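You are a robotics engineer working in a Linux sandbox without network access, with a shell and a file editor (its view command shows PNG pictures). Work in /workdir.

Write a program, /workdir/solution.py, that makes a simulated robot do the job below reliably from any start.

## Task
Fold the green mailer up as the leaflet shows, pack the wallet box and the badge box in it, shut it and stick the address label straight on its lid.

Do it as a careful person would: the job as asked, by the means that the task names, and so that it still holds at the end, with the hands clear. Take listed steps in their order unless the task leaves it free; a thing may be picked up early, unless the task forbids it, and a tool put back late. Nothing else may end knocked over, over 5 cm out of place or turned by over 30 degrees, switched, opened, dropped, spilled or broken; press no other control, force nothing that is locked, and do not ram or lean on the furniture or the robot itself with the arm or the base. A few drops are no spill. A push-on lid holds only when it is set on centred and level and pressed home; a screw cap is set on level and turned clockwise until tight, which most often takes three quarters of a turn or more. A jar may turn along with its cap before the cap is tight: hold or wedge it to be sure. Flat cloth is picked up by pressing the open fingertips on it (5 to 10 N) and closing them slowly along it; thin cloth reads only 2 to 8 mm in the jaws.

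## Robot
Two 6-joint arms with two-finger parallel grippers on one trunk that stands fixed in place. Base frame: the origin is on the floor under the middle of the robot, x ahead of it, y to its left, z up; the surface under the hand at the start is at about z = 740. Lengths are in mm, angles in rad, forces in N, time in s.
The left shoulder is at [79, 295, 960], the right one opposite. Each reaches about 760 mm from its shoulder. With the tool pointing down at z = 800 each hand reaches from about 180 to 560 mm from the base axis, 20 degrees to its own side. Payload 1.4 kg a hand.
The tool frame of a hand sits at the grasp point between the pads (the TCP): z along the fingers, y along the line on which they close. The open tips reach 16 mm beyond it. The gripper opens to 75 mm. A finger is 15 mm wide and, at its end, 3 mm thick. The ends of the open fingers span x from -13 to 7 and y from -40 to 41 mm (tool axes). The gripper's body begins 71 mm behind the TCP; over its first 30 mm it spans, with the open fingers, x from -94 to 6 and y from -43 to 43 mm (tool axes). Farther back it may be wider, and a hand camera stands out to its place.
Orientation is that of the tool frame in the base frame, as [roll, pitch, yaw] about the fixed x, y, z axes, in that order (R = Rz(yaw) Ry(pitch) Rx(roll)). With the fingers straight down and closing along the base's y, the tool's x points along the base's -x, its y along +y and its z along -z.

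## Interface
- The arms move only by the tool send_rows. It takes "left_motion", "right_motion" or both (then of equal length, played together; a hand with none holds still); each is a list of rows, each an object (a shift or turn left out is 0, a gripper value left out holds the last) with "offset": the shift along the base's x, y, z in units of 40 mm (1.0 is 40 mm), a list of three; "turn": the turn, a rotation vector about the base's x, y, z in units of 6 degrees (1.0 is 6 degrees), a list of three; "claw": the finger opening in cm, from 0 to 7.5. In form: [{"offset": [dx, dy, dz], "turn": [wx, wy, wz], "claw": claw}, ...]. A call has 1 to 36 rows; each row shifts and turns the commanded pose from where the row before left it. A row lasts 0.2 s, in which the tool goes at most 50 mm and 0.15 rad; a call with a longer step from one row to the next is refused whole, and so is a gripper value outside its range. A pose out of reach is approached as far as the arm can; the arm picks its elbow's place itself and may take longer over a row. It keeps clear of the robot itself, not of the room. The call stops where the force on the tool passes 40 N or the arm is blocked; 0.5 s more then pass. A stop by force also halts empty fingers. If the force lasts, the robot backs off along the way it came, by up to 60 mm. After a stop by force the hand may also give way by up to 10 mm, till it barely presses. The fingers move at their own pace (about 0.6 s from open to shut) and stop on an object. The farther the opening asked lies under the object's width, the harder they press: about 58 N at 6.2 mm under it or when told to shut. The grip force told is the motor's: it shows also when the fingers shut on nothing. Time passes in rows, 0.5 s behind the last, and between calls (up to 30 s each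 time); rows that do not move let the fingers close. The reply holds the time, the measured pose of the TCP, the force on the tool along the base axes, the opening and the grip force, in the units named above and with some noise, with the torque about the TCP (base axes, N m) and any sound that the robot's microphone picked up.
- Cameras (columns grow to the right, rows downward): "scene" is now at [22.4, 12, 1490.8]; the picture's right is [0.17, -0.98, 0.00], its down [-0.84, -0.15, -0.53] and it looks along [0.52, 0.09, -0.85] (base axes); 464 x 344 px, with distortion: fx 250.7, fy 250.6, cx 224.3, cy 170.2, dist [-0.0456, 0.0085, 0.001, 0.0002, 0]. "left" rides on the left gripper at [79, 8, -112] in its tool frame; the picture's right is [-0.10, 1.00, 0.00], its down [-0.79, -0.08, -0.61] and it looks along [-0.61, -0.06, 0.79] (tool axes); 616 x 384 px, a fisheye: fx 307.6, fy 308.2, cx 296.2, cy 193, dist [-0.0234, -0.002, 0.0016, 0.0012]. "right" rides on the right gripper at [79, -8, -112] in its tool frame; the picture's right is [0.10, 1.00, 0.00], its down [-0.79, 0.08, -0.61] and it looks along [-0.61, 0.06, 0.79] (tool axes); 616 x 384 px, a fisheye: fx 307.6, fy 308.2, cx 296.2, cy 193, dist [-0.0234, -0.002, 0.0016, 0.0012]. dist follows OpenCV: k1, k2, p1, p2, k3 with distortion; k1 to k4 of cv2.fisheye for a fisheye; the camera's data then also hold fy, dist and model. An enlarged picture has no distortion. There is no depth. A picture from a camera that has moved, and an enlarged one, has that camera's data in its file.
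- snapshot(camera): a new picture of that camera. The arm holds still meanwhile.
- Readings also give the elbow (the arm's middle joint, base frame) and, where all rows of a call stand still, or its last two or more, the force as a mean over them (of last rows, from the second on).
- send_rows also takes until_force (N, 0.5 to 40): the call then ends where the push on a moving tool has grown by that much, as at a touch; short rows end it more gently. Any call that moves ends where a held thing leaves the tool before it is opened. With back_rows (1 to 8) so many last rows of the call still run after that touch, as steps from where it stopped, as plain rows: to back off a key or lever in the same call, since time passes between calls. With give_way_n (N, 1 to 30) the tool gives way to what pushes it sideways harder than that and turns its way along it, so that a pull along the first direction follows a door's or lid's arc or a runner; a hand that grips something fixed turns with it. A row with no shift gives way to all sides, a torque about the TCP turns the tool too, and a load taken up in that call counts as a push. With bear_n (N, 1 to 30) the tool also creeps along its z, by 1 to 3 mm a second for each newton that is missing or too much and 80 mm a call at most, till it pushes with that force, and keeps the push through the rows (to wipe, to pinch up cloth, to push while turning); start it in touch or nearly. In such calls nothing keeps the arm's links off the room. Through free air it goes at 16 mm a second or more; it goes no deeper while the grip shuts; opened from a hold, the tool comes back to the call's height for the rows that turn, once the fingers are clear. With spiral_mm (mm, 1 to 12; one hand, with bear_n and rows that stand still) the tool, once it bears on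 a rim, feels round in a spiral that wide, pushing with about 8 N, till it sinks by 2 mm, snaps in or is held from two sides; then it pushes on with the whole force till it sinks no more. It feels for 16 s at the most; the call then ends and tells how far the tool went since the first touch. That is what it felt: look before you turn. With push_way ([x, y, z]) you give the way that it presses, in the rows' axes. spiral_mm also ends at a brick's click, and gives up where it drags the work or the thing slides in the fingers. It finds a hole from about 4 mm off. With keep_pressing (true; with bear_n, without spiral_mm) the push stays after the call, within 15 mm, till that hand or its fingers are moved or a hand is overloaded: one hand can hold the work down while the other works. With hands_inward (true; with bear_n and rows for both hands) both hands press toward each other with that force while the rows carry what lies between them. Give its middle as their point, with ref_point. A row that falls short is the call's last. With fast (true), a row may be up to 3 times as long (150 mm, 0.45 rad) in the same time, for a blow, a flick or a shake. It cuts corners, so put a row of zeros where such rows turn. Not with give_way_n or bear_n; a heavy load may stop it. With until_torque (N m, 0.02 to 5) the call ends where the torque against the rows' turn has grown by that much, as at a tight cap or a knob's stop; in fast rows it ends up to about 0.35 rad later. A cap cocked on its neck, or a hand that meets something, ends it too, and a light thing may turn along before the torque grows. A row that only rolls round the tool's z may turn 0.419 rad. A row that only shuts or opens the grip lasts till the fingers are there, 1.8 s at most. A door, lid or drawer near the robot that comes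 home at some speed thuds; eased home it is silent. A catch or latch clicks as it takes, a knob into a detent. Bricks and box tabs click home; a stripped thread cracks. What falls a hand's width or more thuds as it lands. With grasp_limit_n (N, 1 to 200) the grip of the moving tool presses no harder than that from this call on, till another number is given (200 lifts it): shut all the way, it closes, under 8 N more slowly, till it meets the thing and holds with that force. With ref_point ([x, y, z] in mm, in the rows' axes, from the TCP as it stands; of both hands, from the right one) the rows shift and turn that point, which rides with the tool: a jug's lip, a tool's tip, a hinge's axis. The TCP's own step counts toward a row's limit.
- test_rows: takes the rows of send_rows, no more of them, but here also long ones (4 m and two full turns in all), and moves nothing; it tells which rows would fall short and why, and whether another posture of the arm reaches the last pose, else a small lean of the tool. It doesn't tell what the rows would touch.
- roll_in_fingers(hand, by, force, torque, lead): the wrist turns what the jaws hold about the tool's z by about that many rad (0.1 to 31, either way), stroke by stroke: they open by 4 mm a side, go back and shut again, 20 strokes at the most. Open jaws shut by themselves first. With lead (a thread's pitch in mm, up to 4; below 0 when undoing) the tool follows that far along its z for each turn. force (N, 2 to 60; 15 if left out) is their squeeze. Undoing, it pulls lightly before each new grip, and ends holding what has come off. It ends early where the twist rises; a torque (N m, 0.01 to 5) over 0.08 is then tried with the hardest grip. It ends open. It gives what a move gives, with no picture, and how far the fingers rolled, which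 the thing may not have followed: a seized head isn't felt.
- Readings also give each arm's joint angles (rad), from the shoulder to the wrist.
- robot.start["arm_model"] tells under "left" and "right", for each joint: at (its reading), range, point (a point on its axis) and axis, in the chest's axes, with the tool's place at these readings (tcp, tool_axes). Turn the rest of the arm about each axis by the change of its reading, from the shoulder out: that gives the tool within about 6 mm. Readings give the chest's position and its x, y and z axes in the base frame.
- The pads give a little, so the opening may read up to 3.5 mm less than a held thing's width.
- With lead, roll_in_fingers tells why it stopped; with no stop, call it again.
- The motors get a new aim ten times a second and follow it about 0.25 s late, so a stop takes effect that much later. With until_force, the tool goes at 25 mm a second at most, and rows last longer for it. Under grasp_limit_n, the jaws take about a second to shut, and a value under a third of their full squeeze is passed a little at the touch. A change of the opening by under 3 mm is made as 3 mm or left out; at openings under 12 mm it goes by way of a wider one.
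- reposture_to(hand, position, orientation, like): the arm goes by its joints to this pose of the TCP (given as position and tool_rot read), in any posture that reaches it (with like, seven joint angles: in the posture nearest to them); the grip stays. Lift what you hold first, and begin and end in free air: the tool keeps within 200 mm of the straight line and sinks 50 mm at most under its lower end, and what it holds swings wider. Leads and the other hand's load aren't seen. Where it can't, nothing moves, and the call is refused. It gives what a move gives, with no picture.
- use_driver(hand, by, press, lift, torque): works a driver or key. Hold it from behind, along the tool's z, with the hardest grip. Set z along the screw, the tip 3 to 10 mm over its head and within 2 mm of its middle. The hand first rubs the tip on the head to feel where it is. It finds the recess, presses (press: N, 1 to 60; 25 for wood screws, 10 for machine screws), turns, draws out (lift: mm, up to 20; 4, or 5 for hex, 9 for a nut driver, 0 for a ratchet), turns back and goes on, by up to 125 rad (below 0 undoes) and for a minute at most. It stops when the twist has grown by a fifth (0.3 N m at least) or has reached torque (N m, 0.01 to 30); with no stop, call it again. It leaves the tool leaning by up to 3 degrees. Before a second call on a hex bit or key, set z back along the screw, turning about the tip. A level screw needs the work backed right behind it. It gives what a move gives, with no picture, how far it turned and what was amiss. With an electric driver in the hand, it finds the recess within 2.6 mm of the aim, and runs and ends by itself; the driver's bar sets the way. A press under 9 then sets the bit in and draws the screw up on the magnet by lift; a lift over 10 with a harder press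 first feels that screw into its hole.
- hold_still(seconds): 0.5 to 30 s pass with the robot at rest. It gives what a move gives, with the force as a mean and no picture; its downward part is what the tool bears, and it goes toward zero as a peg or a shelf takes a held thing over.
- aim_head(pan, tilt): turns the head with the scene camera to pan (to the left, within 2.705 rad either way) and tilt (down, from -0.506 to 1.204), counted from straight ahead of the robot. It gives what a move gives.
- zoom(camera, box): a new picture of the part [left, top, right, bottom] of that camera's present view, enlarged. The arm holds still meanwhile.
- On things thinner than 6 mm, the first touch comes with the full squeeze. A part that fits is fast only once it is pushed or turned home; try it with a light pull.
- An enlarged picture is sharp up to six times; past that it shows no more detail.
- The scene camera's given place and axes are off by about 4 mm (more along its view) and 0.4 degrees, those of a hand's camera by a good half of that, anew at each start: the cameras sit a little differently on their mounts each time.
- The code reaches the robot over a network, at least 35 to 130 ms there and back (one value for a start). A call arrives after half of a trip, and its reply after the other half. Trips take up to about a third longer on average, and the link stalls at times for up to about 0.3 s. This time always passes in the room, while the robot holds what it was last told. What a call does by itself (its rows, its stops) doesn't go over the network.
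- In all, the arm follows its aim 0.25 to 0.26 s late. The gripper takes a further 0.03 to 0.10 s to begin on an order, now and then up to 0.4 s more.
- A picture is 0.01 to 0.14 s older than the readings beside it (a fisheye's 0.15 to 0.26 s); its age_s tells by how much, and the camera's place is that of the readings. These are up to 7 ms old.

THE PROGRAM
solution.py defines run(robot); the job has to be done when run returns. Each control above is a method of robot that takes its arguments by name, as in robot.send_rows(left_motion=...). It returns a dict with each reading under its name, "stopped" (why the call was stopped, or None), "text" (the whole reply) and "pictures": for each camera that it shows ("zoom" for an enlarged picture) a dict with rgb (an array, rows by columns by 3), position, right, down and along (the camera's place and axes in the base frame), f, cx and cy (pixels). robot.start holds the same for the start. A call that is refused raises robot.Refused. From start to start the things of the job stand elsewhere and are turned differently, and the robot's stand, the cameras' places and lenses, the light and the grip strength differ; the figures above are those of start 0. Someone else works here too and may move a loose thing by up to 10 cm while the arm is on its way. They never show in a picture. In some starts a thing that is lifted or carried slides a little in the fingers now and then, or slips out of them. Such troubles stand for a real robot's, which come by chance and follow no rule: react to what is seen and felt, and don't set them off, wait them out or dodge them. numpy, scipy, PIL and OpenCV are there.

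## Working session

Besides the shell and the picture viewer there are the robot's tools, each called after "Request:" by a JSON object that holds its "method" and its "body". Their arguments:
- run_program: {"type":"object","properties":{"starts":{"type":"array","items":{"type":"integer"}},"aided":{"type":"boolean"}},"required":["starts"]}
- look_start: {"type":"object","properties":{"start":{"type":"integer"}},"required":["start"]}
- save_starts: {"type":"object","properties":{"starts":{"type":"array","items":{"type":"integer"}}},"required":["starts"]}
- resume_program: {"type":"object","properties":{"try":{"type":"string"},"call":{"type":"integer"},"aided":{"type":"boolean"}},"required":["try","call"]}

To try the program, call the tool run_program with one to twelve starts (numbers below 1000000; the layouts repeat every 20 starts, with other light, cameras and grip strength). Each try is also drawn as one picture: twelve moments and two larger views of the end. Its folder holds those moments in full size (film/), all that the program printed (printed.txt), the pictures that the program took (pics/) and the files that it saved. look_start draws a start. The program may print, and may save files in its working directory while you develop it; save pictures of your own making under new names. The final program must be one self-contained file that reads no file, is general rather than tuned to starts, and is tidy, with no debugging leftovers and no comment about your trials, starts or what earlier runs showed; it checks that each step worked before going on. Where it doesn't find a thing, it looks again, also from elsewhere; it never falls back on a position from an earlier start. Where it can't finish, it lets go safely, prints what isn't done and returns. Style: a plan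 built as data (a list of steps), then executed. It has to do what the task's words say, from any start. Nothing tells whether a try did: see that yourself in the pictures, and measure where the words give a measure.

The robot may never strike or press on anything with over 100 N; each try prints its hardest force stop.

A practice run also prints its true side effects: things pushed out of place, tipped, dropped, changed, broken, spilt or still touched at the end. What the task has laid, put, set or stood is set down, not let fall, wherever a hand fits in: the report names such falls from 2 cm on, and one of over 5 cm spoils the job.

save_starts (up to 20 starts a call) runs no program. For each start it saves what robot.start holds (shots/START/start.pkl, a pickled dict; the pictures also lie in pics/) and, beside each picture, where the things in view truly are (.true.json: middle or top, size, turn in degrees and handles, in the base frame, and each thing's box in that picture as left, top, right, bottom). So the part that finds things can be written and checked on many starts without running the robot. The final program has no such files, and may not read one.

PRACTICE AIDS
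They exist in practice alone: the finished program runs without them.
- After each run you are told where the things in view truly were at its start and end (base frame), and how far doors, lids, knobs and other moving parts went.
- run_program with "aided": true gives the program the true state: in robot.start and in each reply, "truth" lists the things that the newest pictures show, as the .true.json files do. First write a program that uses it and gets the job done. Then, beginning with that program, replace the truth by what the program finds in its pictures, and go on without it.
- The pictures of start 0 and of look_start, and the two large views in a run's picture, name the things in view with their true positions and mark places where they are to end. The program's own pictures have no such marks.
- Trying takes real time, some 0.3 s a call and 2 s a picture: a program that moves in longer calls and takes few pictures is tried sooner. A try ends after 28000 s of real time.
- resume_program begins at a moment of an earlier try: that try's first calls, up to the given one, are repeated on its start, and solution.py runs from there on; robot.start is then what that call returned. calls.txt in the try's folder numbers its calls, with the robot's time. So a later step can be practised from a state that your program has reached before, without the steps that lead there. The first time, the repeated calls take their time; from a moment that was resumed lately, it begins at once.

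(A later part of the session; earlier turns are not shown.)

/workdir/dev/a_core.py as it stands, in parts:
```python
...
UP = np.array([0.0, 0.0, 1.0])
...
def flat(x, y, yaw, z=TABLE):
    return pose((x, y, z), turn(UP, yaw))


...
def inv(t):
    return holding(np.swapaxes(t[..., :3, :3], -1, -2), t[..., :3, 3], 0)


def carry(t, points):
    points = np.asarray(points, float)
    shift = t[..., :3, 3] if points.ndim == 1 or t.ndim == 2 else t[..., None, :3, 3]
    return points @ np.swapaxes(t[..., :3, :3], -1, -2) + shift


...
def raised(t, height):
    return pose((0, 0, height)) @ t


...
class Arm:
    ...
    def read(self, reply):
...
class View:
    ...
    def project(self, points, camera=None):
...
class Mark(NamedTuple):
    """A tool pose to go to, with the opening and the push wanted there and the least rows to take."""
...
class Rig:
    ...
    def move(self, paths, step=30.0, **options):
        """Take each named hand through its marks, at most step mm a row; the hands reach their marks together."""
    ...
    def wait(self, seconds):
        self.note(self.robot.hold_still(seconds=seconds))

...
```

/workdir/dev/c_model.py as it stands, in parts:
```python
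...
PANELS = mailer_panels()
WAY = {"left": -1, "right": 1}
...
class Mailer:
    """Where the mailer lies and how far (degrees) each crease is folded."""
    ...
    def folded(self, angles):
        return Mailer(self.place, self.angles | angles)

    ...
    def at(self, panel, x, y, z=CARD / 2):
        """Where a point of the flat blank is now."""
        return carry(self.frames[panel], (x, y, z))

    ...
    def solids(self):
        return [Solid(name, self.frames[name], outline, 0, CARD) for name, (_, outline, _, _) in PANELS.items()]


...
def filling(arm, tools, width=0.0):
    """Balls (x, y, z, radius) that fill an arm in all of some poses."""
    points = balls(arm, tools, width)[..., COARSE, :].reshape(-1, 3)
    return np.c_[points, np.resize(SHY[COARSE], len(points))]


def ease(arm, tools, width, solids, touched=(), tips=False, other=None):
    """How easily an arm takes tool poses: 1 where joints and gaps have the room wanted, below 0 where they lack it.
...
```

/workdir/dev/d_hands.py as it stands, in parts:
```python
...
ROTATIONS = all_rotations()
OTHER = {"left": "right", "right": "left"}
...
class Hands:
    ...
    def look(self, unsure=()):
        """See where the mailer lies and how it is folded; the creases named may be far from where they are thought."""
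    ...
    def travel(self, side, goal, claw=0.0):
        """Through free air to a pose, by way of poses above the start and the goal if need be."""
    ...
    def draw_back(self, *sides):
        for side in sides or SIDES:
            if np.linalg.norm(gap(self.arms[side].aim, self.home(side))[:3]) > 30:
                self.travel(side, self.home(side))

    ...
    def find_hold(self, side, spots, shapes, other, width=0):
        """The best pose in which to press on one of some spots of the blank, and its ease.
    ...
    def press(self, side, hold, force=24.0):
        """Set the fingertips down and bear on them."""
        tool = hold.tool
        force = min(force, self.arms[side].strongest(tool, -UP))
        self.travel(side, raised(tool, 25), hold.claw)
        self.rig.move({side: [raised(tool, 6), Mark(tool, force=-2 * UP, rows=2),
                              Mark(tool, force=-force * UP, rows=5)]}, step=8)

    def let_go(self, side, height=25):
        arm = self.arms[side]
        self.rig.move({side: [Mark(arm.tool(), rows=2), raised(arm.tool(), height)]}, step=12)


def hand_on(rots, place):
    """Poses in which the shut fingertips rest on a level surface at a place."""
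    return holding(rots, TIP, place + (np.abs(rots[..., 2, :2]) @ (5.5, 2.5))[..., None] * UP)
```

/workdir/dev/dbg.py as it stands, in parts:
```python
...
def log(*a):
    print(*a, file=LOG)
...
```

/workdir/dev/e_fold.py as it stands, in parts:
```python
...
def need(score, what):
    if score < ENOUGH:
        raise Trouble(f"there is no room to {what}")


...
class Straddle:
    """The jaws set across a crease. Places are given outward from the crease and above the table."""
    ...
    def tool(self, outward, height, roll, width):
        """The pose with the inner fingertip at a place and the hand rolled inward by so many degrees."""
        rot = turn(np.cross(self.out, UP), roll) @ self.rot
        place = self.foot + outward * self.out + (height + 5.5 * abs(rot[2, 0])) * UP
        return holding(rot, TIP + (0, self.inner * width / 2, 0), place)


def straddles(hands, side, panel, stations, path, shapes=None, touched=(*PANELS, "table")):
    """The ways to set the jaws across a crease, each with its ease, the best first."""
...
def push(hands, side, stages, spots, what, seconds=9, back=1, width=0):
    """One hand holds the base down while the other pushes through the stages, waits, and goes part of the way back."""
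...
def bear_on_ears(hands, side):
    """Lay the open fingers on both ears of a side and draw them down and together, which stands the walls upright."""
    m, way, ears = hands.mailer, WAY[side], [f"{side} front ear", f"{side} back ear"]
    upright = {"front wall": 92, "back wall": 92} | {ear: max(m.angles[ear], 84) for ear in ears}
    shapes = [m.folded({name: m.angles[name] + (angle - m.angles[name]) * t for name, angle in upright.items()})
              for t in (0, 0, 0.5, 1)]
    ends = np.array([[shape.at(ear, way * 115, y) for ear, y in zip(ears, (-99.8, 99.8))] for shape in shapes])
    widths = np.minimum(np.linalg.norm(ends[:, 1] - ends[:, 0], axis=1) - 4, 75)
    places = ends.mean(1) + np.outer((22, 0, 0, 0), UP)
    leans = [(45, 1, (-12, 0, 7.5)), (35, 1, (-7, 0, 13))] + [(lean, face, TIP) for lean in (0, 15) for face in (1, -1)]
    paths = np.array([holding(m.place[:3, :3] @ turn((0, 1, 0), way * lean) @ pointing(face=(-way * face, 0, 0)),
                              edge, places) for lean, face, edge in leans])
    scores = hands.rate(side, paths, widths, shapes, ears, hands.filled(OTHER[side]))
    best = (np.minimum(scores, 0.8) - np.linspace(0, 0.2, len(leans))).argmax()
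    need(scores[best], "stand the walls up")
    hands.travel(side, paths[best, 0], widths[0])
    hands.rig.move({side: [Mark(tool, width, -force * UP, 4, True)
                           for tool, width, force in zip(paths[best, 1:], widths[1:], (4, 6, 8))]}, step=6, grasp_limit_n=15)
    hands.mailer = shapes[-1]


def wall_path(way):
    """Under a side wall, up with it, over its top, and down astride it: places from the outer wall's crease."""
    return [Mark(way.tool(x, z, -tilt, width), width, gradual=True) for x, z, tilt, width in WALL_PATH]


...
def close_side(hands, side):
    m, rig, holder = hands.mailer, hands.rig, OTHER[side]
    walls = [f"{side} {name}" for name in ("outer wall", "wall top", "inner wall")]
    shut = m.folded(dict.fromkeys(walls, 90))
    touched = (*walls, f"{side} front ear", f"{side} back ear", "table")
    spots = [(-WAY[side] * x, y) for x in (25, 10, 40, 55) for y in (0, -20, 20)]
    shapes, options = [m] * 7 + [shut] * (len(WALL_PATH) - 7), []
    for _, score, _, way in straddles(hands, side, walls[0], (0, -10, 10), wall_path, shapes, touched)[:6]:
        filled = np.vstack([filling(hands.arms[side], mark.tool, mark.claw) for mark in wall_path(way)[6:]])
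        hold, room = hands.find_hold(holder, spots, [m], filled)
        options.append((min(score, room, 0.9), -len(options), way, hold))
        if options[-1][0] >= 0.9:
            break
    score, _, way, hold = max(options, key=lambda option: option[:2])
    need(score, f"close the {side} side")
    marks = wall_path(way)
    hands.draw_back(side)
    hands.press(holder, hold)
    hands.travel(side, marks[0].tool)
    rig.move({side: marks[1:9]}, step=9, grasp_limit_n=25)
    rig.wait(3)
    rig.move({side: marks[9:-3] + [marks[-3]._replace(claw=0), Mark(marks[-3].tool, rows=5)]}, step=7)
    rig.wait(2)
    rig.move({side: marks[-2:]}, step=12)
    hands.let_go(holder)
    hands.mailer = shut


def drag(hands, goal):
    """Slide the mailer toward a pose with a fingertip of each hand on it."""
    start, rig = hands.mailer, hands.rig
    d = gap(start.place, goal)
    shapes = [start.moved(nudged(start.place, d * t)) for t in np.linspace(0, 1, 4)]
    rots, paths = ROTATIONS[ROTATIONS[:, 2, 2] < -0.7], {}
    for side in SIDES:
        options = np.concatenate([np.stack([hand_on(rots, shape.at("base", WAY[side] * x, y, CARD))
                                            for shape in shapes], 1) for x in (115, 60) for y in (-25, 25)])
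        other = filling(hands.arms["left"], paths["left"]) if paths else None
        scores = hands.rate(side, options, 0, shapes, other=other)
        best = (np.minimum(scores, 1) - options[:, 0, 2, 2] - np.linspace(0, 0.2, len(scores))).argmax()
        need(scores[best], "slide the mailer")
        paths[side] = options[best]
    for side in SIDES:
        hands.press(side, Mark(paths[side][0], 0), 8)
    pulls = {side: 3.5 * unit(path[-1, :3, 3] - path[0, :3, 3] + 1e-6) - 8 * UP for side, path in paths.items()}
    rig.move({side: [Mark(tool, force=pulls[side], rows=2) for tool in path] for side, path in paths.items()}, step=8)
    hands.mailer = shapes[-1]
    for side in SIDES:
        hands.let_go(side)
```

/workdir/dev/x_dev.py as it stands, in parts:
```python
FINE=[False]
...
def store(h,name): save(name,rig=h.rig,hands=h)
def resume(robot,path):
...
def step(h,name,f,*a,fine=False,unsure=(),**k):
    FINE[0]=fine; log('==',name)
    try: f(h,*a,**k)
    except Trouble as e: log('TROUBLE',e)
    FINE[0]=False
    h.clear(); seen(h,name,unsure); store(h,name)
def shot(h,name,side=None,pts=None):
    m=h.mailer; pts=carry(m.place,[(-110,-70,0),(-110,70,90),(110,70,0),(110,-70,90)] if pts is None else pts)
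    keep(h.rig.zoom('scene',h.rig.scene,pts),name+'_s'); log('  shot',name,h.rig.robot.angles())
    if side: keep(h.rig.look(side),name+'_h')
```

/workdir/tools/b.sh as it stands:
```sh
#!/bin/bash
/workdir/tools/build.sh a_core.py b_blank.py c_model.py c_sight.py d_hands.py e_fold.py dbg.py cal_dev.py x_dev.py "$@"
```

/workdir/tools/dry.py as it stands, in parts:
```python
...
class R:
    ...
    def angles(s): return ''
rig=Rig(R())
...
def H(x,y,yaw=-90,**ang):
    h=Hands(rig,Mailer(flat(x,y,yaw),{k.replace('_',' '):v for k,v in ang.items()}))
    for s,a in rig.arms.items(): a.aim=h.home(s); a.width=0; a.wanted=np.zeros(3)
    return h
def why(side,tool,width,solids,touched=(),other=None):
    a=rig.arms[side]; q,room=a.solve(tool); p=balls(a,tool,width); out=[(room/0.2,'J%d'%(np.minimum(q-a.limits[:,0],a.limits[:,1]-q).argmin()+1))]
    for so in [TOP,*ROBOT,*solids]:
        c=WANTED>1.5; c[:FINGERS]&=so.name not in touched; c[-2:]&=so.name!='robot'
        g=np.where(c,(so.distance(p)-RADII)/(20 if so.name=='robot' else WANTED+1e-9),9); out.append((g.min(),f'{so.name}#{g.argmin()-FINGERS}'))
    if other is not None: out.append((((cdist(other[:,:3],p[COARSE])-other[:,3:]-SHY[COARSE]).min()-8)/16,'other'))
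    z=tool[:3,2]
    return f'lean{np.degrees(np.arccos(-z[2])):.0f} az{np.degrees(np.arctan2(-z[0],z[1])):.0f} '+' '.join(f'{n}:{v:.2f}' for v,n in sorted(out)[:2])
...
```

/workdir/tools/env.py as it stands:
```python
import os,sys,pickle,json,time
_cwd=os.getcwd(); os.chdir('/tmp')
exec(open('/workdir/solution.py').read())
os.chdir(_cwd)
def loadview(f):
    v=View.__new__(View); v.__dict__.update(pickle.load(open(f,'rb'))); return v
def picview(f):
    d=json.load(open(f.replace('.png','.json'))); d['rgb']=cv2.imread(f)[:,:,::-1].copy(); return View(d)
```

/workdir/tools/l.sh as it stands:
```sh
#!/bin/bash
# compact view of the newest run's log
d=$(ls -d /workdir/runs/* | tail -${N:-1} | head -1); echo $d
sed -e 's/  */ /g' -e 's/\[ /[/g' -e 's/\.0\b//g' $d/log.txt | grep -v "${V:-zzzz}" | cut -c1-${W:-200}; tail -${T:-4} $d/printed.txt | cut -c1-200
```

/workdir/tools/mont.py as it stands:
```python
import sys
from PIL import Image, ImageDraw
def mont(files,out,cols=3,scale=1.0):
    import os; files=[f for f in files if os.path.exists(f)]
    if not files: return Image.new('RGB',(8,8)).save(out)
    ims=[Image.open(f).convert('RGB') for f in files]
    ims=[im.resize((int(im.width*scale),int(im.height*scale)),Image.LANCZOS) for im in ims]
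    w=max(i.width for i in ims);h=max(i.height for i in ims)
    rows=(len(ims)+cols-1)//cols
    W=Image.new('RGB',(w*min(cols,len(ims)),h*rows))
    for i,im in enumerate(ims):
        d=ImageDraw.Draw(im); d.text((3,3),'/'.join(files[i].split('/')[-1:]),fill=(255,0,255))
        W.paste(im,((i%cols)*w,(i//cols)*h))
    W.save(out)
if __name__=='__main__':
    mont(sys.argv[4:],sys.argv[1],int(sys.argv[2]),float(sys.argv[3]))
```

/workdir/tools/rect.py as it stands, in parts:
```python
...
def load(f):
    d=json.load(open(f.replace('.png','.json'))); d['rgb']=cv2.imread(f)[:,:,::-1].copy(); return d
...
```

View /tmp/m.png

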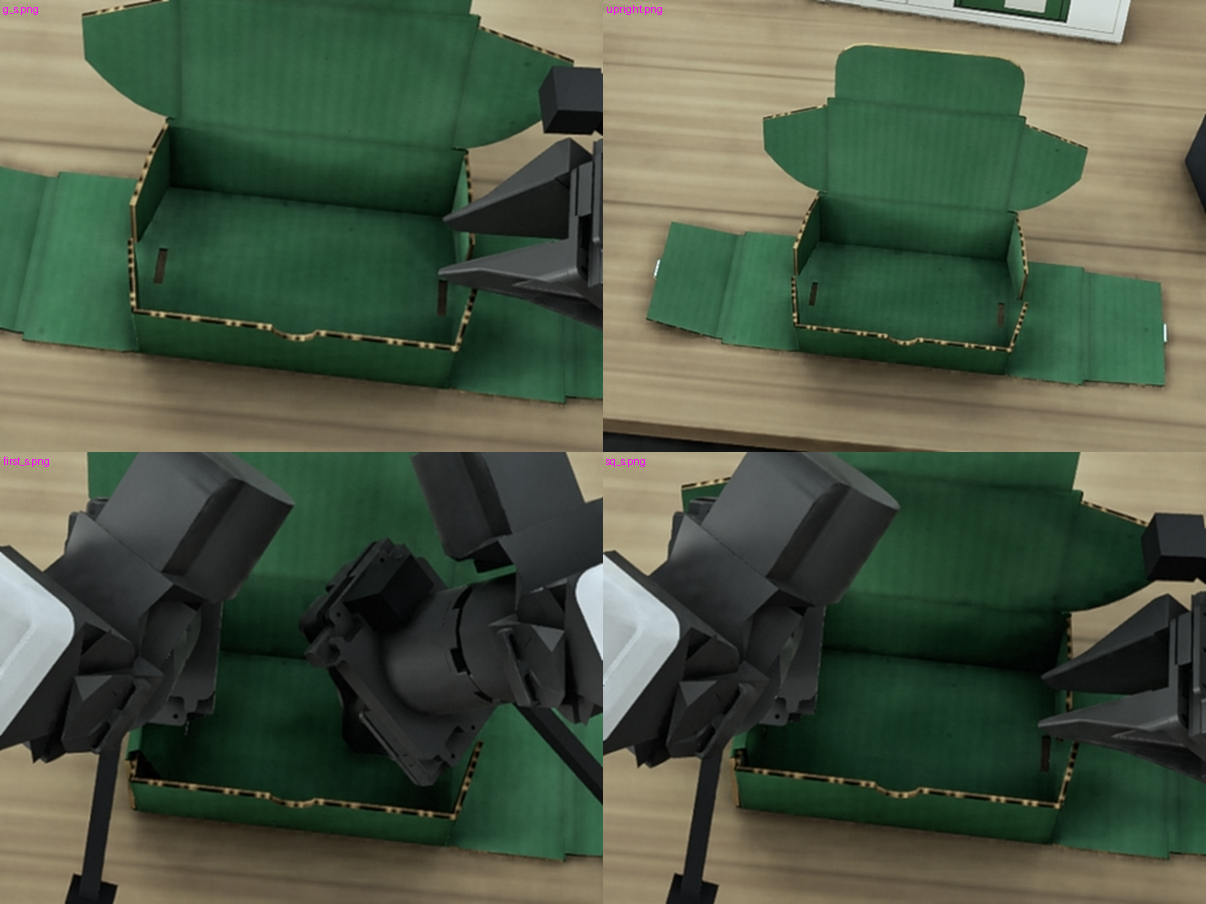

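```bash
cd /workdir && cat > /tmp/d1.py <<'EOF'
d=pickle.load(open('/workdir/runs/053_start14/astride.pkl','rb')) if 0 else None
h=H(421,6,-91,front_wall=79,back_wall=75,left_front_ear=90,left_back_ear=90,right_front_ear=77,right_back_ear=77,left_outer_wall=90,left_wall_top=58,left_inner_wall=120)
m=h.mailer
touched=('left outer wall','left wall top','left inner wall','left front ear','left back ear','table')
res=[]
for st_,yp in ((-25,25),(25,-25),(-30,10),(30,-10)):
  for lean in range(-40,41,20):
    for face in (1,-1):
        w=Straddle(m,'left outer wall',st_,lean,face); t=w.tool(-8.5,38,0,10)
        s=ease(rig.arms['left'],t[None],10,h.solids(),touched,True)[0]
        if s<0.3: continue
        tools=hand_on(ROTATIONS,m.at('base',-79,yp,64))
        sc=ease(rig.arms['right'],tools,0,h.solids(),touched,True,filling(rig.arms['left'],t,10))
        z=tools[sc.argmax(),:3,2]
        res.append((round(min(s,sc.max()),2),st_,yp,lean,face,round(s,2),why('right',tools[sc.argmax()],0,h.solids(),touched,filling(rig.arms['left'],t,10))))
for r in sorted(res)[::-1][:10]: print(r)
for _,s,_,w in straddles(h,'left','left outer wall',(0,),wall_path,[m]*15,touched)[:3]: print(s,(inv(m.place)@w.tool(0,30,0,10))[:3,:3].round(2).T)
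EOF
python3 tools/dry.py "$(cat /tmp/d1.py)"
```

```text
(np.float64(0.7), -30, 10, -40, -1, np.float64(0.97), 'lean80 az-30 other:0.70 lid#6:0.88')
(np.float64(0.37), -25, 25, -40, -1, np.float64(1.4), 'lean80 az-42 front wall#11:0.37 right front ear#11:0.47')
(np.float64(0.15), -25, 25, -20, -1, np.float64(1.5), 'lean80 az-30 lid#6:0.15 other:0.28')
(np.float64(0.1), -30, 10, -20, -1, np.float64(1.5), 'lean60 az-21 other:0.10 lid#8:0.12')
(np.float64(0.07), 25, -25, -40, -1, np.float64(1.5), 'lean70 az-64 front wall#6:0.07 other:0.27')
(np.float64(-0.08), 30, -10, -40, -1, np.float64(1.5), 'lean80 az-30 other:-0.08 front wall#0:0.21')
(np.float64(-0.4), -30, 10, 0, -1, np.float64(0.57), 'lean70 az-13 other:-0.40 front wall#5:-0.20')
1.5 [[ 0.  -0.9 -0.3]
 [-1.  -0.   0. ]
 [-0.   0.3 -0.9]]
1.5 [[-0.  -0.9 -0.5]
 [-1.  -0.   0. ]
 [-0.   0.5 -0.9]]
1.5 [[-0.  -0.8 -0.6]
 [-1.  -0.   0. ]
 [ 0.   0.6 -0.8]]
```

```bash
cd /workdir && python3 - <<'EOF'
p='dev/e_fold.py'; s=open(p).read()
s=s.replace('''widths[1:], (4, 6, 8))]}, step=6, grasp_limit_n=15)''','''widths[1:], (10, 18, 22))]}, step=6, grasp_limit_n=30)''')
s=s.replace('''    rig.move({side: marks[1:9]}, step=9, grasp_limit_n=25)
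    rig.wait(3)
    rig.move({side: marks[9:-3] + [marks[-3]._replace(claw=0), Mark(marks[-3].tool, rows=5)]}, step=7)
''','''    rig.move({side: marks[1:9]}, step=9, grasp_limit_n=25)
    if m.angles[f"{holder} outer wall"] < 20:
        hands.mailer = m.folded(dict(zip(walls, (90, 40, 45))))
        hands.let_go(holder)
        bear_on_ears(hands, holder)
        shot(hands,'g')
    rig.move({side: marks[9:-3] + [marks[-3]._replace(claw=0), Mark(marks[-3].tool, rows=5)]}, step=7, grasp_limit_n=12)
''')
open(p,'w').write(s)
EOF
cat > dev/e23.py <<'EOF'
def run(robot):
    h=resume(robot,'050_start14/li0'); rig=h.rig
    step(h,'ls',close_side,'left',fine=True,unsure=('left outer wall','left wall top','left inner wall','front wall','back wall'))
EOF
tools/b.sh e23.py
```

```text
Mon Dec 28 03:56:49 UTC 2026
```

Request:
{"method": "resume_program", "body": {"try": "050_start14", "call": 230, "aided": true}}

```text
start 14: the program ran to its end; ended at 771 s after 30 calls; force stops 0; side effects: none; picture: runs/054_start14/film.png
truly, at the start (base frame, mm): green mailer middle [406.0, 57.0, 741.0], turned -88.0 degrees; wallet box middle [450.0, 349.0, 749.0], turned -94.0 degrees; green mailer inside top [410.0, 58.0, 743.0], turned -88.0 degrees; badge box middle [563.0, 351.0, 748.0], turned -160.0 degrees; address label middle [511.0, -311.0, 815.0], turned -75.0 degrees; green mailer right front ear middle [331.0, -48.0, 741.0], turned to -0.0 degrees (shut 90.0, open 0.0); green mailer front wall middle [326.0, 54.0, 741.0], turned to 0.0 degrees (shut 90.0, open 0.0); green mailer right outer wall middle [410.0, -56.0, 741.0], turned to -0.0 degrees (shut 90.0, open 0.0); green mailer right wall top middle [412.0, -88.0, 741.0],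 turned to -0.0 degrees (shut 90.0, open 0.0); green mailer right inner wall middle [413.0, -120.0, 741.0], turned to -0.0 degrees (shut 90.0, open 0.0); green mailer right back ear middle [490.0, -42.0, 741.0], turned to 0.0 degrees (shut 90.0, open 0.0); green mailer left front ear middle [323.0, 157.0, 741.0], turned to -0.0 degrees (shut 90.0, open 0.0); green mailer back wall middle [487.0, 60.0, 741.0], turned to -0.0 degrees (shut 90.0, open 0.0); green mailer left outer wall middle [402.0, 170.0, 741.0], turned to -0.0 degrees (shut 90.0, open 0.0); green mailer left wall top middle [401.0, 203.0, 741.0], turned to -0.0 degrees (shut 90.0, open 0.0); green mailer right lid wing middle [570.0, -30.0, 741.0], turned to 0.0 degrees (shut 90.0, open 0.0)
truly, at the end (base frame, mm): green mailer middle [416.0, -8.0, 741.0], turned -91.0 degrees; wallet box middle [450.0, 349.0, 749.0], turned -94.0 degrees; green mailer inside top [420.0, -8.0, 743.0], turned -91.0 degrees; badge box middle [563.0, 351.0, 748.0], turned -160.0 degrees; address label middle [511.0, -311.0, 815.0], turned -75.0 degrees; label feeder middle [550.0, -301.0, 777.0], turned -75.0 degrees; green mailer right inner wall middle [413.0, -186.0, 743.0], turned to 0.5 degrees (shut 90.0, open 0.0); green mailer right wall top middle [414.0, -154.0, 742.0], turned to -0.4 degrees (shut 90.0, open 0.0); green mailer left wall top middle [418.0, 114.0, 790.0], turned to 36.2 degrees (shut 90.0, open 0.0); green mailer right lid wing middle [487.0, -102.0, 849.0], turned to 0.0 degrees (shut 90.0, open 0.0); green mailer right front ear middle [381.0, -94.0, 772.0], turned to 73.9 degrees (shut 90.0, open 0.0); green mailer left inner wall middle [417.0, 88.0, 807.0], turned to 66.0 degrees (shut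 90.0, open 0.0); green mailer right outer wall middle [414.0, -121.0, 742.0], turned to 0.8 degrees (shut 90.0, open 0.0); green mailer left outer wall middle [418.0, 94.0, 764.0], turned to 50.0 degrees (shut 90.0, open 0.0); green mailer right back ear middle [450.0, -94.0, 773.0], turned to 75.9 degrees (shut 90.0, open 0.0); green mailer left lid wing middle [489.0, 84.0, 849.0], turned to 2.8 degrees (shut 90.0, open 0.0)
truly, parts that move: green mailer right front ear turns from 90 (shut) to 0 (open) degrees: -0 at the start, -0 to 80.3 on the way, 73.9 at the end; green mailer front wall turns from 90 (shut) to 0 (open) degrees: 0 at the start, 0 to 92.8 on the way, 83 at the end; green mailer right outer wall turns from 90 (shut) to 0 (open) degrees: -0 at the start, -0 to 1.9 on the way, 0.8 at the end; green mailer right wall top turns from 90 (shut) to 0 (open) degrees: -0 at the start, -0.5 to -0 on the way, -0.4 at the end; green mailer right inner wall turns from 90 (shut) to 0 (open) degrees: -0 at the start, -0 to 0.5 on the way, 0.5 at the end; green mailer right back ear turns from 90 (shut) to 0 (open) degrees: 0 at the start, 0 to 86.2 on the way, 75.9 at the end; green mailer left front ear turns from 90 (shut) to 0 (open) degrees: -0 at the start, -0 to 108.5 on the way, 80.4 at the end; green mailer back wall turns from 90 (shut) to 0 (open) degrees: -0 at the start, -0 to 79.4 on the way, 79.4 at the end
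```

```bash
cd /workdir && tools/l.sh
```

```text
/workdir/runs/054_start14
== ls
 need close the left side 0.9 cpu 5.1
234 close l -208,-14,8 m-2,4,1 f0,0,0 w0 BW=68 FW=77 LIW=15 M=[415,6,741]-92 RBE=79 RFE=76 RWT=-0 t0
235 close l -195,-11,5 m4,1,4 f1,0,-1 w0 LFE=77 LIW=19 LWT=2
236 close l -188,-9,21 m1,-1,1 f-1,-1,0 w0 LBE=75 LIW=23 LOW=5 LWT=5
237 close l -179,-9,39 m-1,-1,1 f-1,-1,0 w0 LIW=25 LOW=13 LWT=6
238 close l -167,-10,58 m0,0,2 f-1,-1,0 w20 LIW=28 LOW=28 LWT=9
239 close l -146,-9,70 m2,-1,0 f0,-1,0 w52 LOW=51
240 close l -107,-11,70 m-2,1,0 f0,0,0 w72 FW=76 LBE=85 LFE=86 LIW=26 LOW=81 LWT=7
241 close l -77,-8,64 m6,-2,0 f1,1,-1 w65 LBE=101 LFE=108 LIW=36 LOW=94 LWT=21
 need stand the walls up 0.47 cpu 5.4
245 bear_ r 78,0,59 m-6,6,2 f-3,2,-11 w63 LBE=91 LFE=92 LIW=31 LOW=90 LWT=18 M=[417,-9,742]-92 RBE=86
246 bear_ r 79,-1,52 m-9,4,5 f-6,3,-20 w43 FW=84 LFE=91 LLW=2 M=[417,-9,741]-92 RBE=85
247 bear_ r 81,-3,44 m-13,3,8 f-8,3,-24 w26 FW=92 LBE=90 LFE=89 RBE=79 RFE=75
 shot g FW=92.8 LBE=90 LFE=89.9 LIW=31.8 LLW=2.8 LOW=90.4 LWT=18.7 RBE=79.3 RFE=75.2 M=[417, -9, 741] -92 t0
249 close l -60,-5,61 m-6,-5,-7 f0,0,-1 w50 LIW=38 LWT=44
250 close l -55,-5,56 m-13,-5,-14 f0,2,-6 w41 FW=91 LFE=90 LIW=41 LWT=60 RFE=76
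251 close l -56,1,45 m-18,-11,-14 f-1,0,-3 w24 LFE=89 LIW=76 LWT=65 RFE=77
252 close l -63,2,40 m-16,-12,-14 f-1,0,-3 w9 LBE=89 LIW=114
253 close l -63,2,40 m-16,-12,-14 f-1,0,-3 w9 
255 close l -66,-1,39 m-14,-9,-12 f0,0,-2 w24 LIW=107 LOW=89 LWT=60 RFE=78
256 close l -76,-14,85 m-4,4,3 f0,-1,1 w24 LIW=95 LOW=88 LWT=53 M=[416,-8,743]-91 RBE=80 RFE=80 ROW=1 t1
SEEN FW=83? BW=78? LFE=79? LBE=77? LOW=51 LWT=33(36) LIW=71(66) LW=5 RFE=76 RBE=77 [417. -12.] -91 [416, -8, 741] -91 4s
saved ls at call 260
```

```bash
cd /workdir && python3 - <<'EOF'
p='dev/e_fold.py'; s=open(p).read()
a=s.index('def wall_path(way):'); b=s.index('def drag(')
s=s[:a]+'''# Under a side wall, up with it and over its top; then down astride it.
# The inner fingertip's place from the outer wall's crease, the hand's tilt, the opening and the downward push.
WALL_LIFT = [(140, 16, 50, 0, 0), (127, 7, 50, 0, 0), (108, 7, 50, 0, 0), (104, 20, 50, 0, 0), (97, 39, 50, 0, 0),
             (77, 66, 48, 20, 0), (43, 87, 46, 52, 0), (0, 93, 44, 72, 0), (-35, 82, 37, 64, 1), (-42, 70, 29, 58, 3)]
WALL_TUCK = [(-41, 58, 22, 50, 5), (-33, 42, 10, 38, 7), (-20, 29, 3, 24, 9), (-8.5, 22, 0, 10, 14)]
WALL_LEAVE = [(-15, 22, 0, 24, 0), (-15, 85, 0, 24, 0)]


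def wall_marks(way, path):
    return [Mark(way.tool(x, z, -tilt, width), width, -force * UP, gradual=True) for x, z, tilt, width, force in path]


def close_side(hands, side):
    m, rig, holder = hands.mailer, hands.rig, OTHER[side]
    walls = [f"{side} {name}" for name in ("outer wall", "wall top", "inner wall")]
    shut, whole = m.folded(dict.fromkeys(walls, 90)), WALL_LIFT + WALL_TUCK + WALL_LEAVE
    touched = (*walls, f"{side} front ear", f"{side} back ear", "table")
    spots = [(-WAY[side] * x, y) for x in (25, 10, 40, 55) for y in (0, -20, 20)]
    shapes, options = [m] * 7 + [shut] * (len(whole) - 7), []
    ways = straddles(hands, side, walls[0], (0, -10, 10), lambda way: wall_marks(way, whole), shapes, touched)
    for _, score, _, way in ways[:6]:
        filled = np.vstack([filling(hands.arms[side], mark.tool, mark.claw) for mark in wall_marks(way, whole[6:])])
        hold, room = hands.find_hold(holder, spots, [m], filled)
        options.append((min(score, room, 0.9), -len(options), way, hold))
        if options[-1][0] >= 0.9:
            break
    score, _, way, hold = max(options, key=lambda option: option[:2])
    need(score, f"close the {side} side")
    lift, tuck = wall_marks(way, WALL_LIFT), wall_marks(way, WALL_TUCK)
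    hands.draw_back(side)
    hands.press(holder, hold)
    hands.travel(side, lift[0].tool)
    rig.move({side: lift[1:]}, step=9, grasp_limit_n=25)
    if m.angles[f"{holder} outer wall"] < 20:
        hands.mailer = m.folded(dict(zip(walls, (90, 40, 45))))
        hands.let_go(holder)
        bear_on_ears(hands, holder)
        shot(hands,'g',holder); log(rig.robot.angles())
    rig.move({side: tuck + [Mark(tuck[-1].tool, 0, -20 * UP, 8)]}, step=6, grasp_limit_n=12)
    shot(hands,'sq',holder); log(rig.robot.angles()); store(hands,'sq')
    rig.move({side: [Mark(hands.arms[side].tool(), rows=2), Mark(hands.arms[side].tool(), 24, rows=3), wall_marks(way, WALL_LEAVE)[-1]]}, step=12)
    hands.let_go(holder)
    hands.mailer = shut


'''+s[b:]
open(p,'w').write(s)
EOF
tools/b.sh e23.py
```

```text
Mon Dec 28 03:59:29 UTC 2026
```

Request:
{"method": "resume_program", "body": {"try": "050_start14", "call": 230, "aided": true}}

```text
start 14: the program ran to its end; ended at 772 s after 34 calls; force stops 0; side effects: none; picture: runs/055_start14/film.png
truly, at the start (base frame, mm): green mailer middle [406.0, 57.0, 741.0], turned -88.0 degrees; wallet box middle [450.0, 349.0, 749.0], turned -94.0 degrees; green mailer inside top [410.0, 58.0, 743.0], turned -88.0 degrees; badge box middle [563.0, 351.0, 748.0], turned -160.0 degrees; address label middle [511.0, -311.0, 815.0], turned -75.0 degrees; green mailer right front ear middle [331.0, -48.0, 741.0], turned to -0.0 degrees (shut 90.0, open 0.0); green mailer front wall middle [326.0, 54.0, 741.0], turned to 0.0 degrees (shut 90.0, open 0.0); green mailer right outer wall middle [410.0, -56.0, 741.0], turned to -0.0 degrees (shut 90.0, open 0.0); green mailer right wall top middle [412.0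, -88.0, 741.0], turned to -0.0 degrees (shut 90.0, open 0.0); green mailer right inner wall middle [413.0, -120.0, 741.0], turned to -0.0 degrees (shut 90.0, open 0.0); green mailer right back ear middle [490.0, -42.0, 741.0], turned to 0.0 degrees (shut 90.0, open 0.0); green mailer left front ear middle [323.0, 157.0, 741.0], turned to -0.0 degrees (shut 90.0, open 0.0); green mailer back wall middle [487.0, 60.0, 741.0], turned to -0.0 degrees (shut 90.0, open 0.0); green mailer left outer wall middle [402.0, 170.0, 741.0], turned to -0.0 degrees (shut 90.0, open 0.0); green mailer left wall top middle [401.0, 203.0, 741.0], turned to -0.0 degrees (shut 90.0, open 0.0); green mailer right lid wing middle [570.0, -30.0, 741.0], turned to 0.0 degrees (shut 90.0, open 0.0)
truly, at the end (base frame, mm): green mailer middle [413.0, 5.0, 741.0], turned -92.0 degrees; wallet box middle [450.0, 349.0, 749.0], turned -94.0 degrees; green mailer inside top [417.0, 5.0, 743.0], turned -92.0 degrees; badge box middle [563.0, 351.0, 748.0], turned -160.0 degrees; address label middle [511.0, -311.0, 815.0], turned -75.0 degrees; label feeder middle [550.0, -301.0, 777.0], turned -75.0 degrees; green mailer right inner wall middle [408.0, -172.0, 742.0], turned to 0.5 degrees (shut 90.0, open 0.0); green mailer left wall top middle [416.0, 125.0, 791.0], turned to 38.8 degrees (shut 90.0, open 0.0); green mailer right wall top middle [409.0, -140.0, 742.0], turned to -0.5 degrees (shut 90.0, open 0.0); green mailer left inner wall middle [415.0, 100.0, 808.0], turned to 62.6 degrees (shut 90.0, open 0.0); green mailer right lid wing middle [483.0, -90.0, 849.0], turned to 0.0 degrees (shut 90.0, open 0.0); green mailer left outer wall middle [416.0, 107.0, 765.0], turned to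 51.6 degrees (shut 90.0, open 0.0); green mailer left front ear middle [382.0, 90.0, 772.0], turned to 80.9 degrees (shut 90.0, open 0.0); green mailer right front ear middle [377.0, -80.0, 772.0], turned to 73.6 degrees (shut 90.0, open 0.0); green mailer left lid wing middle [489.0, 97.0, 848.0], turned to -2.5 degrees (shut 90.0, open 0.0); green mailer right outer wall middle [409.0, -108.0, 742.0], turned to 0.4 degrees (shut 90.0, open 0.0)
truly, parts that move: green mailer right front ear turns from 90 (shut) to 0 (open) degrees: -0 at the start, -0 to 78.9 on the way, 73.6 at the end; green mailer front wall turns from 90 (shut) to 0 (open) degrees: 0 at the start, 0 to 87.6 on the way, 83 at the end; green mailer right outer wall turns from 90 (shut) to 0 (open) degrees: -0 at the start, -0 to 0.4 on the way, 0.4 at the end; green mailer right wall top turns from 90 (shut) to 0 (open) degrees: -0 at the start, -0.5 to -0 on the way, -0.5 at the end; green mailer right inner wall turns from 90 (shut) to 0 (open) degrees: -0 at the start, -0 to 0.5 on the way, 0.5 at the end; green mailer right back ear turns from 90 (shut) to 0 (open) degrees: 0 at the start, 0 to 89.3 on the way, 79.3 at the end; green mailer left front ear turns from 90 (shut) to 0 (open) degrees: -0 at the start, -0 to 107.6 on the way, 80.9 at the end; green mailer back wall turns from 90 (shut) to 0 (open) degrees: -0 at the start, -0 to 79.3 on the way, 79.3 at the end
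```

```bash
cd /workdir && tools/l.sh | tail -n +9
```

```text
239 close l -146,-8,71 m2,-2,0 f0,-1,0 w52 LOW=52
240 close l -108,-10,69 m-1,0,1 f0,0,0 w72 FW=76 LBE=85 LFE=86 LIW=26 LOW=80 LWT=7
241 close l -81,-9,65 m7,-1,0 f1,0,-1 w66 LBE=100 LFE=107 LIW=35 LOW=94 LWT=16
242 close l -72,-8,56 m6,-2,2 f0,-1,-1 w57 LBE=99 LFE=103 LIW=39 LOW=93 LWT=42
 need stand the walls up 0.47 cpu 5.9
246 bear_ r 80,6,60 m-9,0,1 f-3,2,-10 w63 LBE=95 LFE=97 LOW=91 LWT=45 M=[414,4,742]-92 RBE=80
247 bear_ r 78,-4,52 m-8,7,5 f-5,3,-20 w43 LBE=90 LFE=90 LIW=38 LLW=2 LOW=90 LWT=48 M=[414,4,741]-92 RBE=84
248 bear_ r 77,-6,45 m-9,6,7 f-5,3,-23 w25 LBE=89 LFE=89 LLW=-3 RBE=86
 shot g LBE=89.7 LFE=89.7 LIW=38.6 LLW=-3.9 LOW=90.2 LWT=48.5 RBE=86.9 RFE=76.4 RWT=-0.5 M=[414, 4, 741] -92 t0
LBE=89.7 LFE=89.7 LIW=38.6 LLW=-3.9 LOW=90.2 LWT=48.5 RBE=86.9 RFE=76.4 RWT=-0.5 M=[414, 4, 741] -92 t0
251 close l -65,-15,44 m0,5,7 f-1,-1,-2 w49 FW=87 LIW=51 LOW=89 LWT=61 RBE=87
252 close l -70,-24,25 m1,14,16 f-2,-2,1 w38 LIW=82 LOW=90 LWT=68
253 close l -75,-27,16 m0,17,16 f-1,-1,-3 w24 LIW=100 LOW=89 M=[414,5,741]-92 RFE=77
254 close l -76,-28,10 m-3,18,15 f-2,-1,-8 w12 LIW=108 LWT=69 M=[413,5,741]-92
255 close l -78,-28,9 m-1,18,15 f-2,-1,-14 w11 LIW=109 LWT=68
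 shot sq FW=87.4 LBE=89.5 LFE=89.5 LIW=109.1 LOW=89.9 LWT=68.7 RBE=87.9 RFE=77.6 RWT=-0.5 M=[413, 5, 741] -92 t0
FW=87.4 LBE=89.5 LFE=89.5 LIW=109.1 LOW=89.9 LWT=68.7 RBE=87.9 RFE=77.6 RWT=-0.5 M=[413, 5, 741] -92 t0
saved sq at call 257
258 close l -77,-25,11 m-2,-3,-2 f0,0,0 w9 LIW=111 LOW=90 RBE=88
259 close l -74,-26,11 m-4,-2,-2 f0,0,0 w24 LIW=105 LOW=89 LWT=64 M=[413,5,741]-91 RFE=78
260 close l -81,-12,86 m1,2,2 f0,0,1 w24 LBE=87 LFE=84 LIW=62 LLW=-2 LOW=52 LWT=38 M=[413,5,742]-92 RBE=89 ROW=0
SEEN FW=83? BW=77? LFE=80 LBE=77? LOW=52 LWT=42(39) LIW=61 RFE=76 RBE=80? [413. 2.] -92 [413, 5, 741] -92 4s
saved ls at call 264
```

```bash
cd /workdir/runs/055_start14 && python3 ../../tools/mont.py /tmp/m.png 2 1.2 g_s.png g_h.png sq_s.png sq_h.png; ls pics | tail -12; python3 - <<'EOF'
import json,glob
for f in sorted(glob.glob('/workdir/runs/055_start14/pics/*.json'))[-3:]: print(f,list(json.load(open(f))))
EOF
```

```text
286_zoom.json
286_zoom.png
306_zoom.json
306_zoom.png
307_right.json
307_right.png
313_zoom.json
313_zoom.png
314_right.json
314_right.png
321_zoom.json
321_zoom.png
/workdir/runs/055_start14/pics/313_zoom.json ['position', 'right', 'down', 'along', 'f', 'cx', 'cy', 'age_s']
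/workdir/runs/055_start14/pics/314_right.json ['position', 'right', 'down', 'along', 'f', 'cx', 'cy', 'fy', 'dist', 'model', 'age_s']
/workdir/runs/055_start14/pics/321_zoom.json ['position', 'right', 'down', 'along', 'f', 'cx', 'cy', 'age_s']
```

View /tmp/m.png

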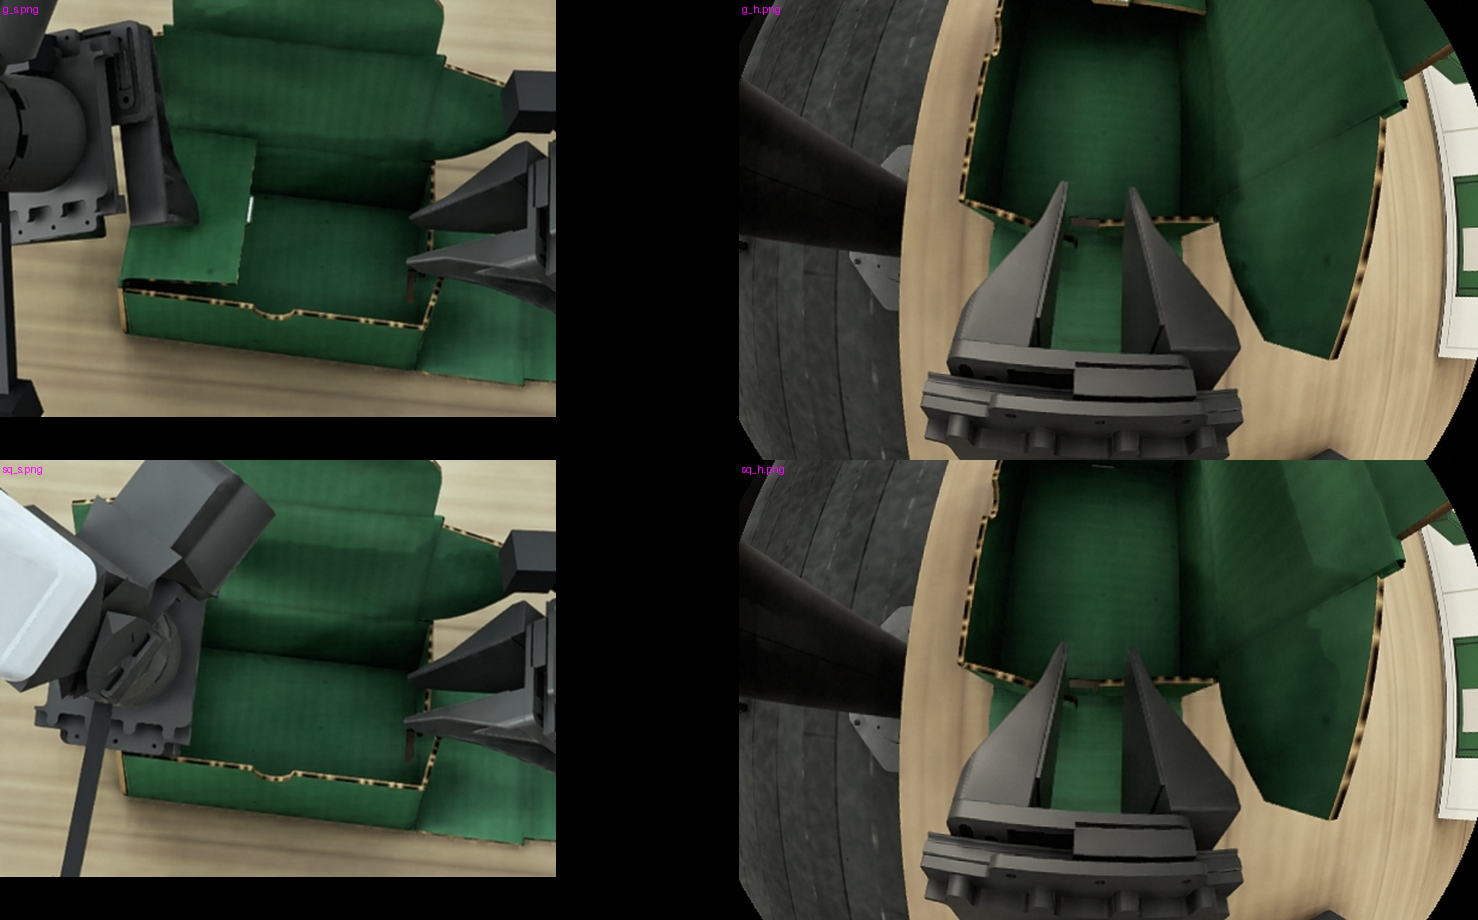

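```bash
cd /workdir && cat > /tmp/o1.py <<'EOF'
exec(open('/workdir/tools/env.py').read())
for n in ('g_s','sq_s'):
    v=loadview(f'/workdir/runs/055_start14/{n}')
    d=pickle.load(open('/workdir/runs/055_start14/ls.view','rb')); place=d['mailer'][0]
    im=cv2.resize(v.rgb[:,:,::-1].copy(),None,fx=2,fy=2)
    for a,c in ((80,(0,0,255)),(85,(0,255,255)),(90,(255,0,255))):
        m=Mailer(place,{'back wall':a,'front wall':a})
        for p in ('right wing','back wall','front wall','lid'):
            pts=v.project(m.at(p,0,0)*0+carry(m.frames[p],np.c_[PANELS[p][1],np.full(len(PANELS[p][1]),3)]))
            cv2.polylines(im,[(pts*2+0.5).astype(np.int32)],True,c,1)
    cv2.imwrite(f'/tmp/{n}.png',im)
EOF
grep -n "def loadview" -A6 tools/env.py; python3 /tmp/o1.py
```

```text
5:def loadview(f):
6-    v=View.__new__(View); v.__dict__.update(pickle.load(open(f,'rb'))); return v
7-def picview(f):
8-    d=json.load(open(f.replace('.png','.json'))); d['rgb']=cv2.imread(f)[:,:,::-1].copy(); return View(d)Traceback (most recent call last):
  File "/tmp/o1.py", line 3, in <module>
    v=loadview(f'/workdir/runs/055_start14/{n}')
  File "<string>", line 6, in loadview
FileNotFoundError: [Errno 2] No such file or directory: '/workdir/runs/055_start14/g_s'
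```

View /tmp/sq_s.png

```text
The path /tmp/sq_s.png does not exist. Please provide a valid path.
```

```bash
cd /workdir && sed -i "s#/{n}')\$#/{n}.view')#" /tmp/o1.py && sed -i "s#cv2.imwrite(f'/tmp/{n}.view'#cv2.imwrite(f'/tmp/{n}.png'#" /tmp/o1.py && python3 /tmp/o1.py
```

```text
(no output)
```

View /tmp/sq_s.png

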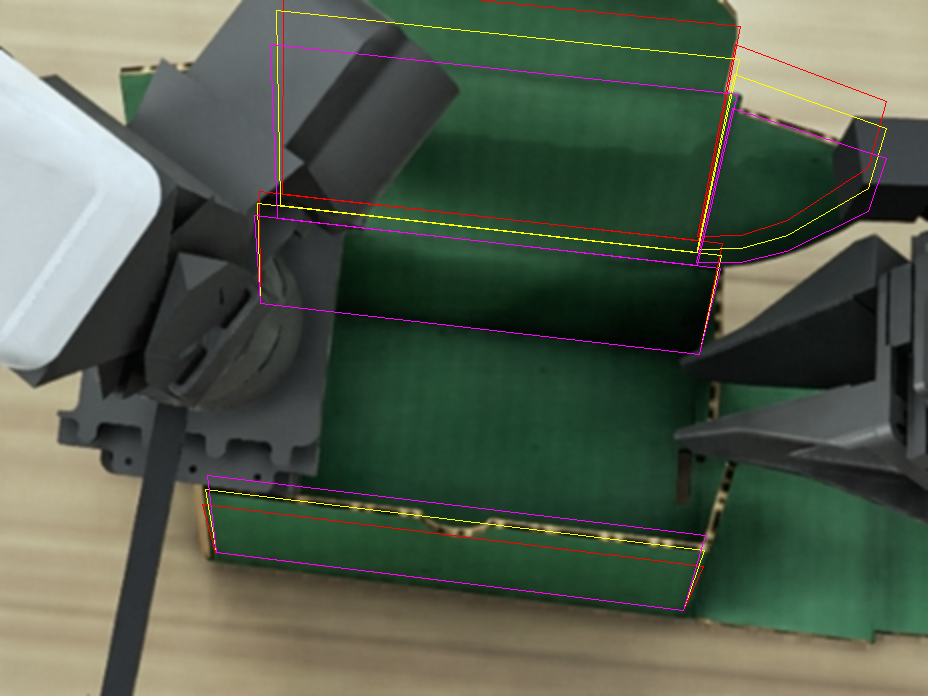

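```bash
cd /workdir && cat > dev/e25.py <<'EOF'
def bw(h):
    t=h.rig.robot.truth; m=t['green mailer']; F=inv(flat(*m['centre'][:2],m['yaw'],740))
    c=carry(F,t['right lid wing']['centre']); return f"BW~{np.degrees(np.arctan2(c[2]-1.5,c[1]-51.5)):.1f}"
def run(robot):
    h=resume(robot,'055_start14/sq'); rig=h.rig; L,R=h.arms['left'],h.arms['right']
    low=L.tool(); g=R.tool(); w=R.width
    log('wound',np.degrees(L.wound))
    rig.move({'left':[Mark(low,rows=3)]})
    for f,dz,dw in ((14,0,0),(10,2,5),(7,4,10),(0,25,10)):
        rig.move({'left':[Mark(low,20,rows=3),raised(low,28)]},step=8)
        rig.move({'right':[Mark(raised(g,dz),w+dw,-f*UP,rows=5)]},grasp_limit_n=30); log(bw(h))
        FINE[0]=True
        rig.move({'left':[Mark(raised(low,28),0,rows=5),Mark(raised(low,14),0,-6*UP,rows=5),Mark(raised(low,3),0,-10*UP,rows=5)]},grasp_limit_n=14)
        FINE[0]=False
        rig.look('right'); log(bw(h),rig.robot.angles())
EOF
tools/b.sh e25.py
```

```text
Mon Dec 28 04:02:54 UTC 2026
```

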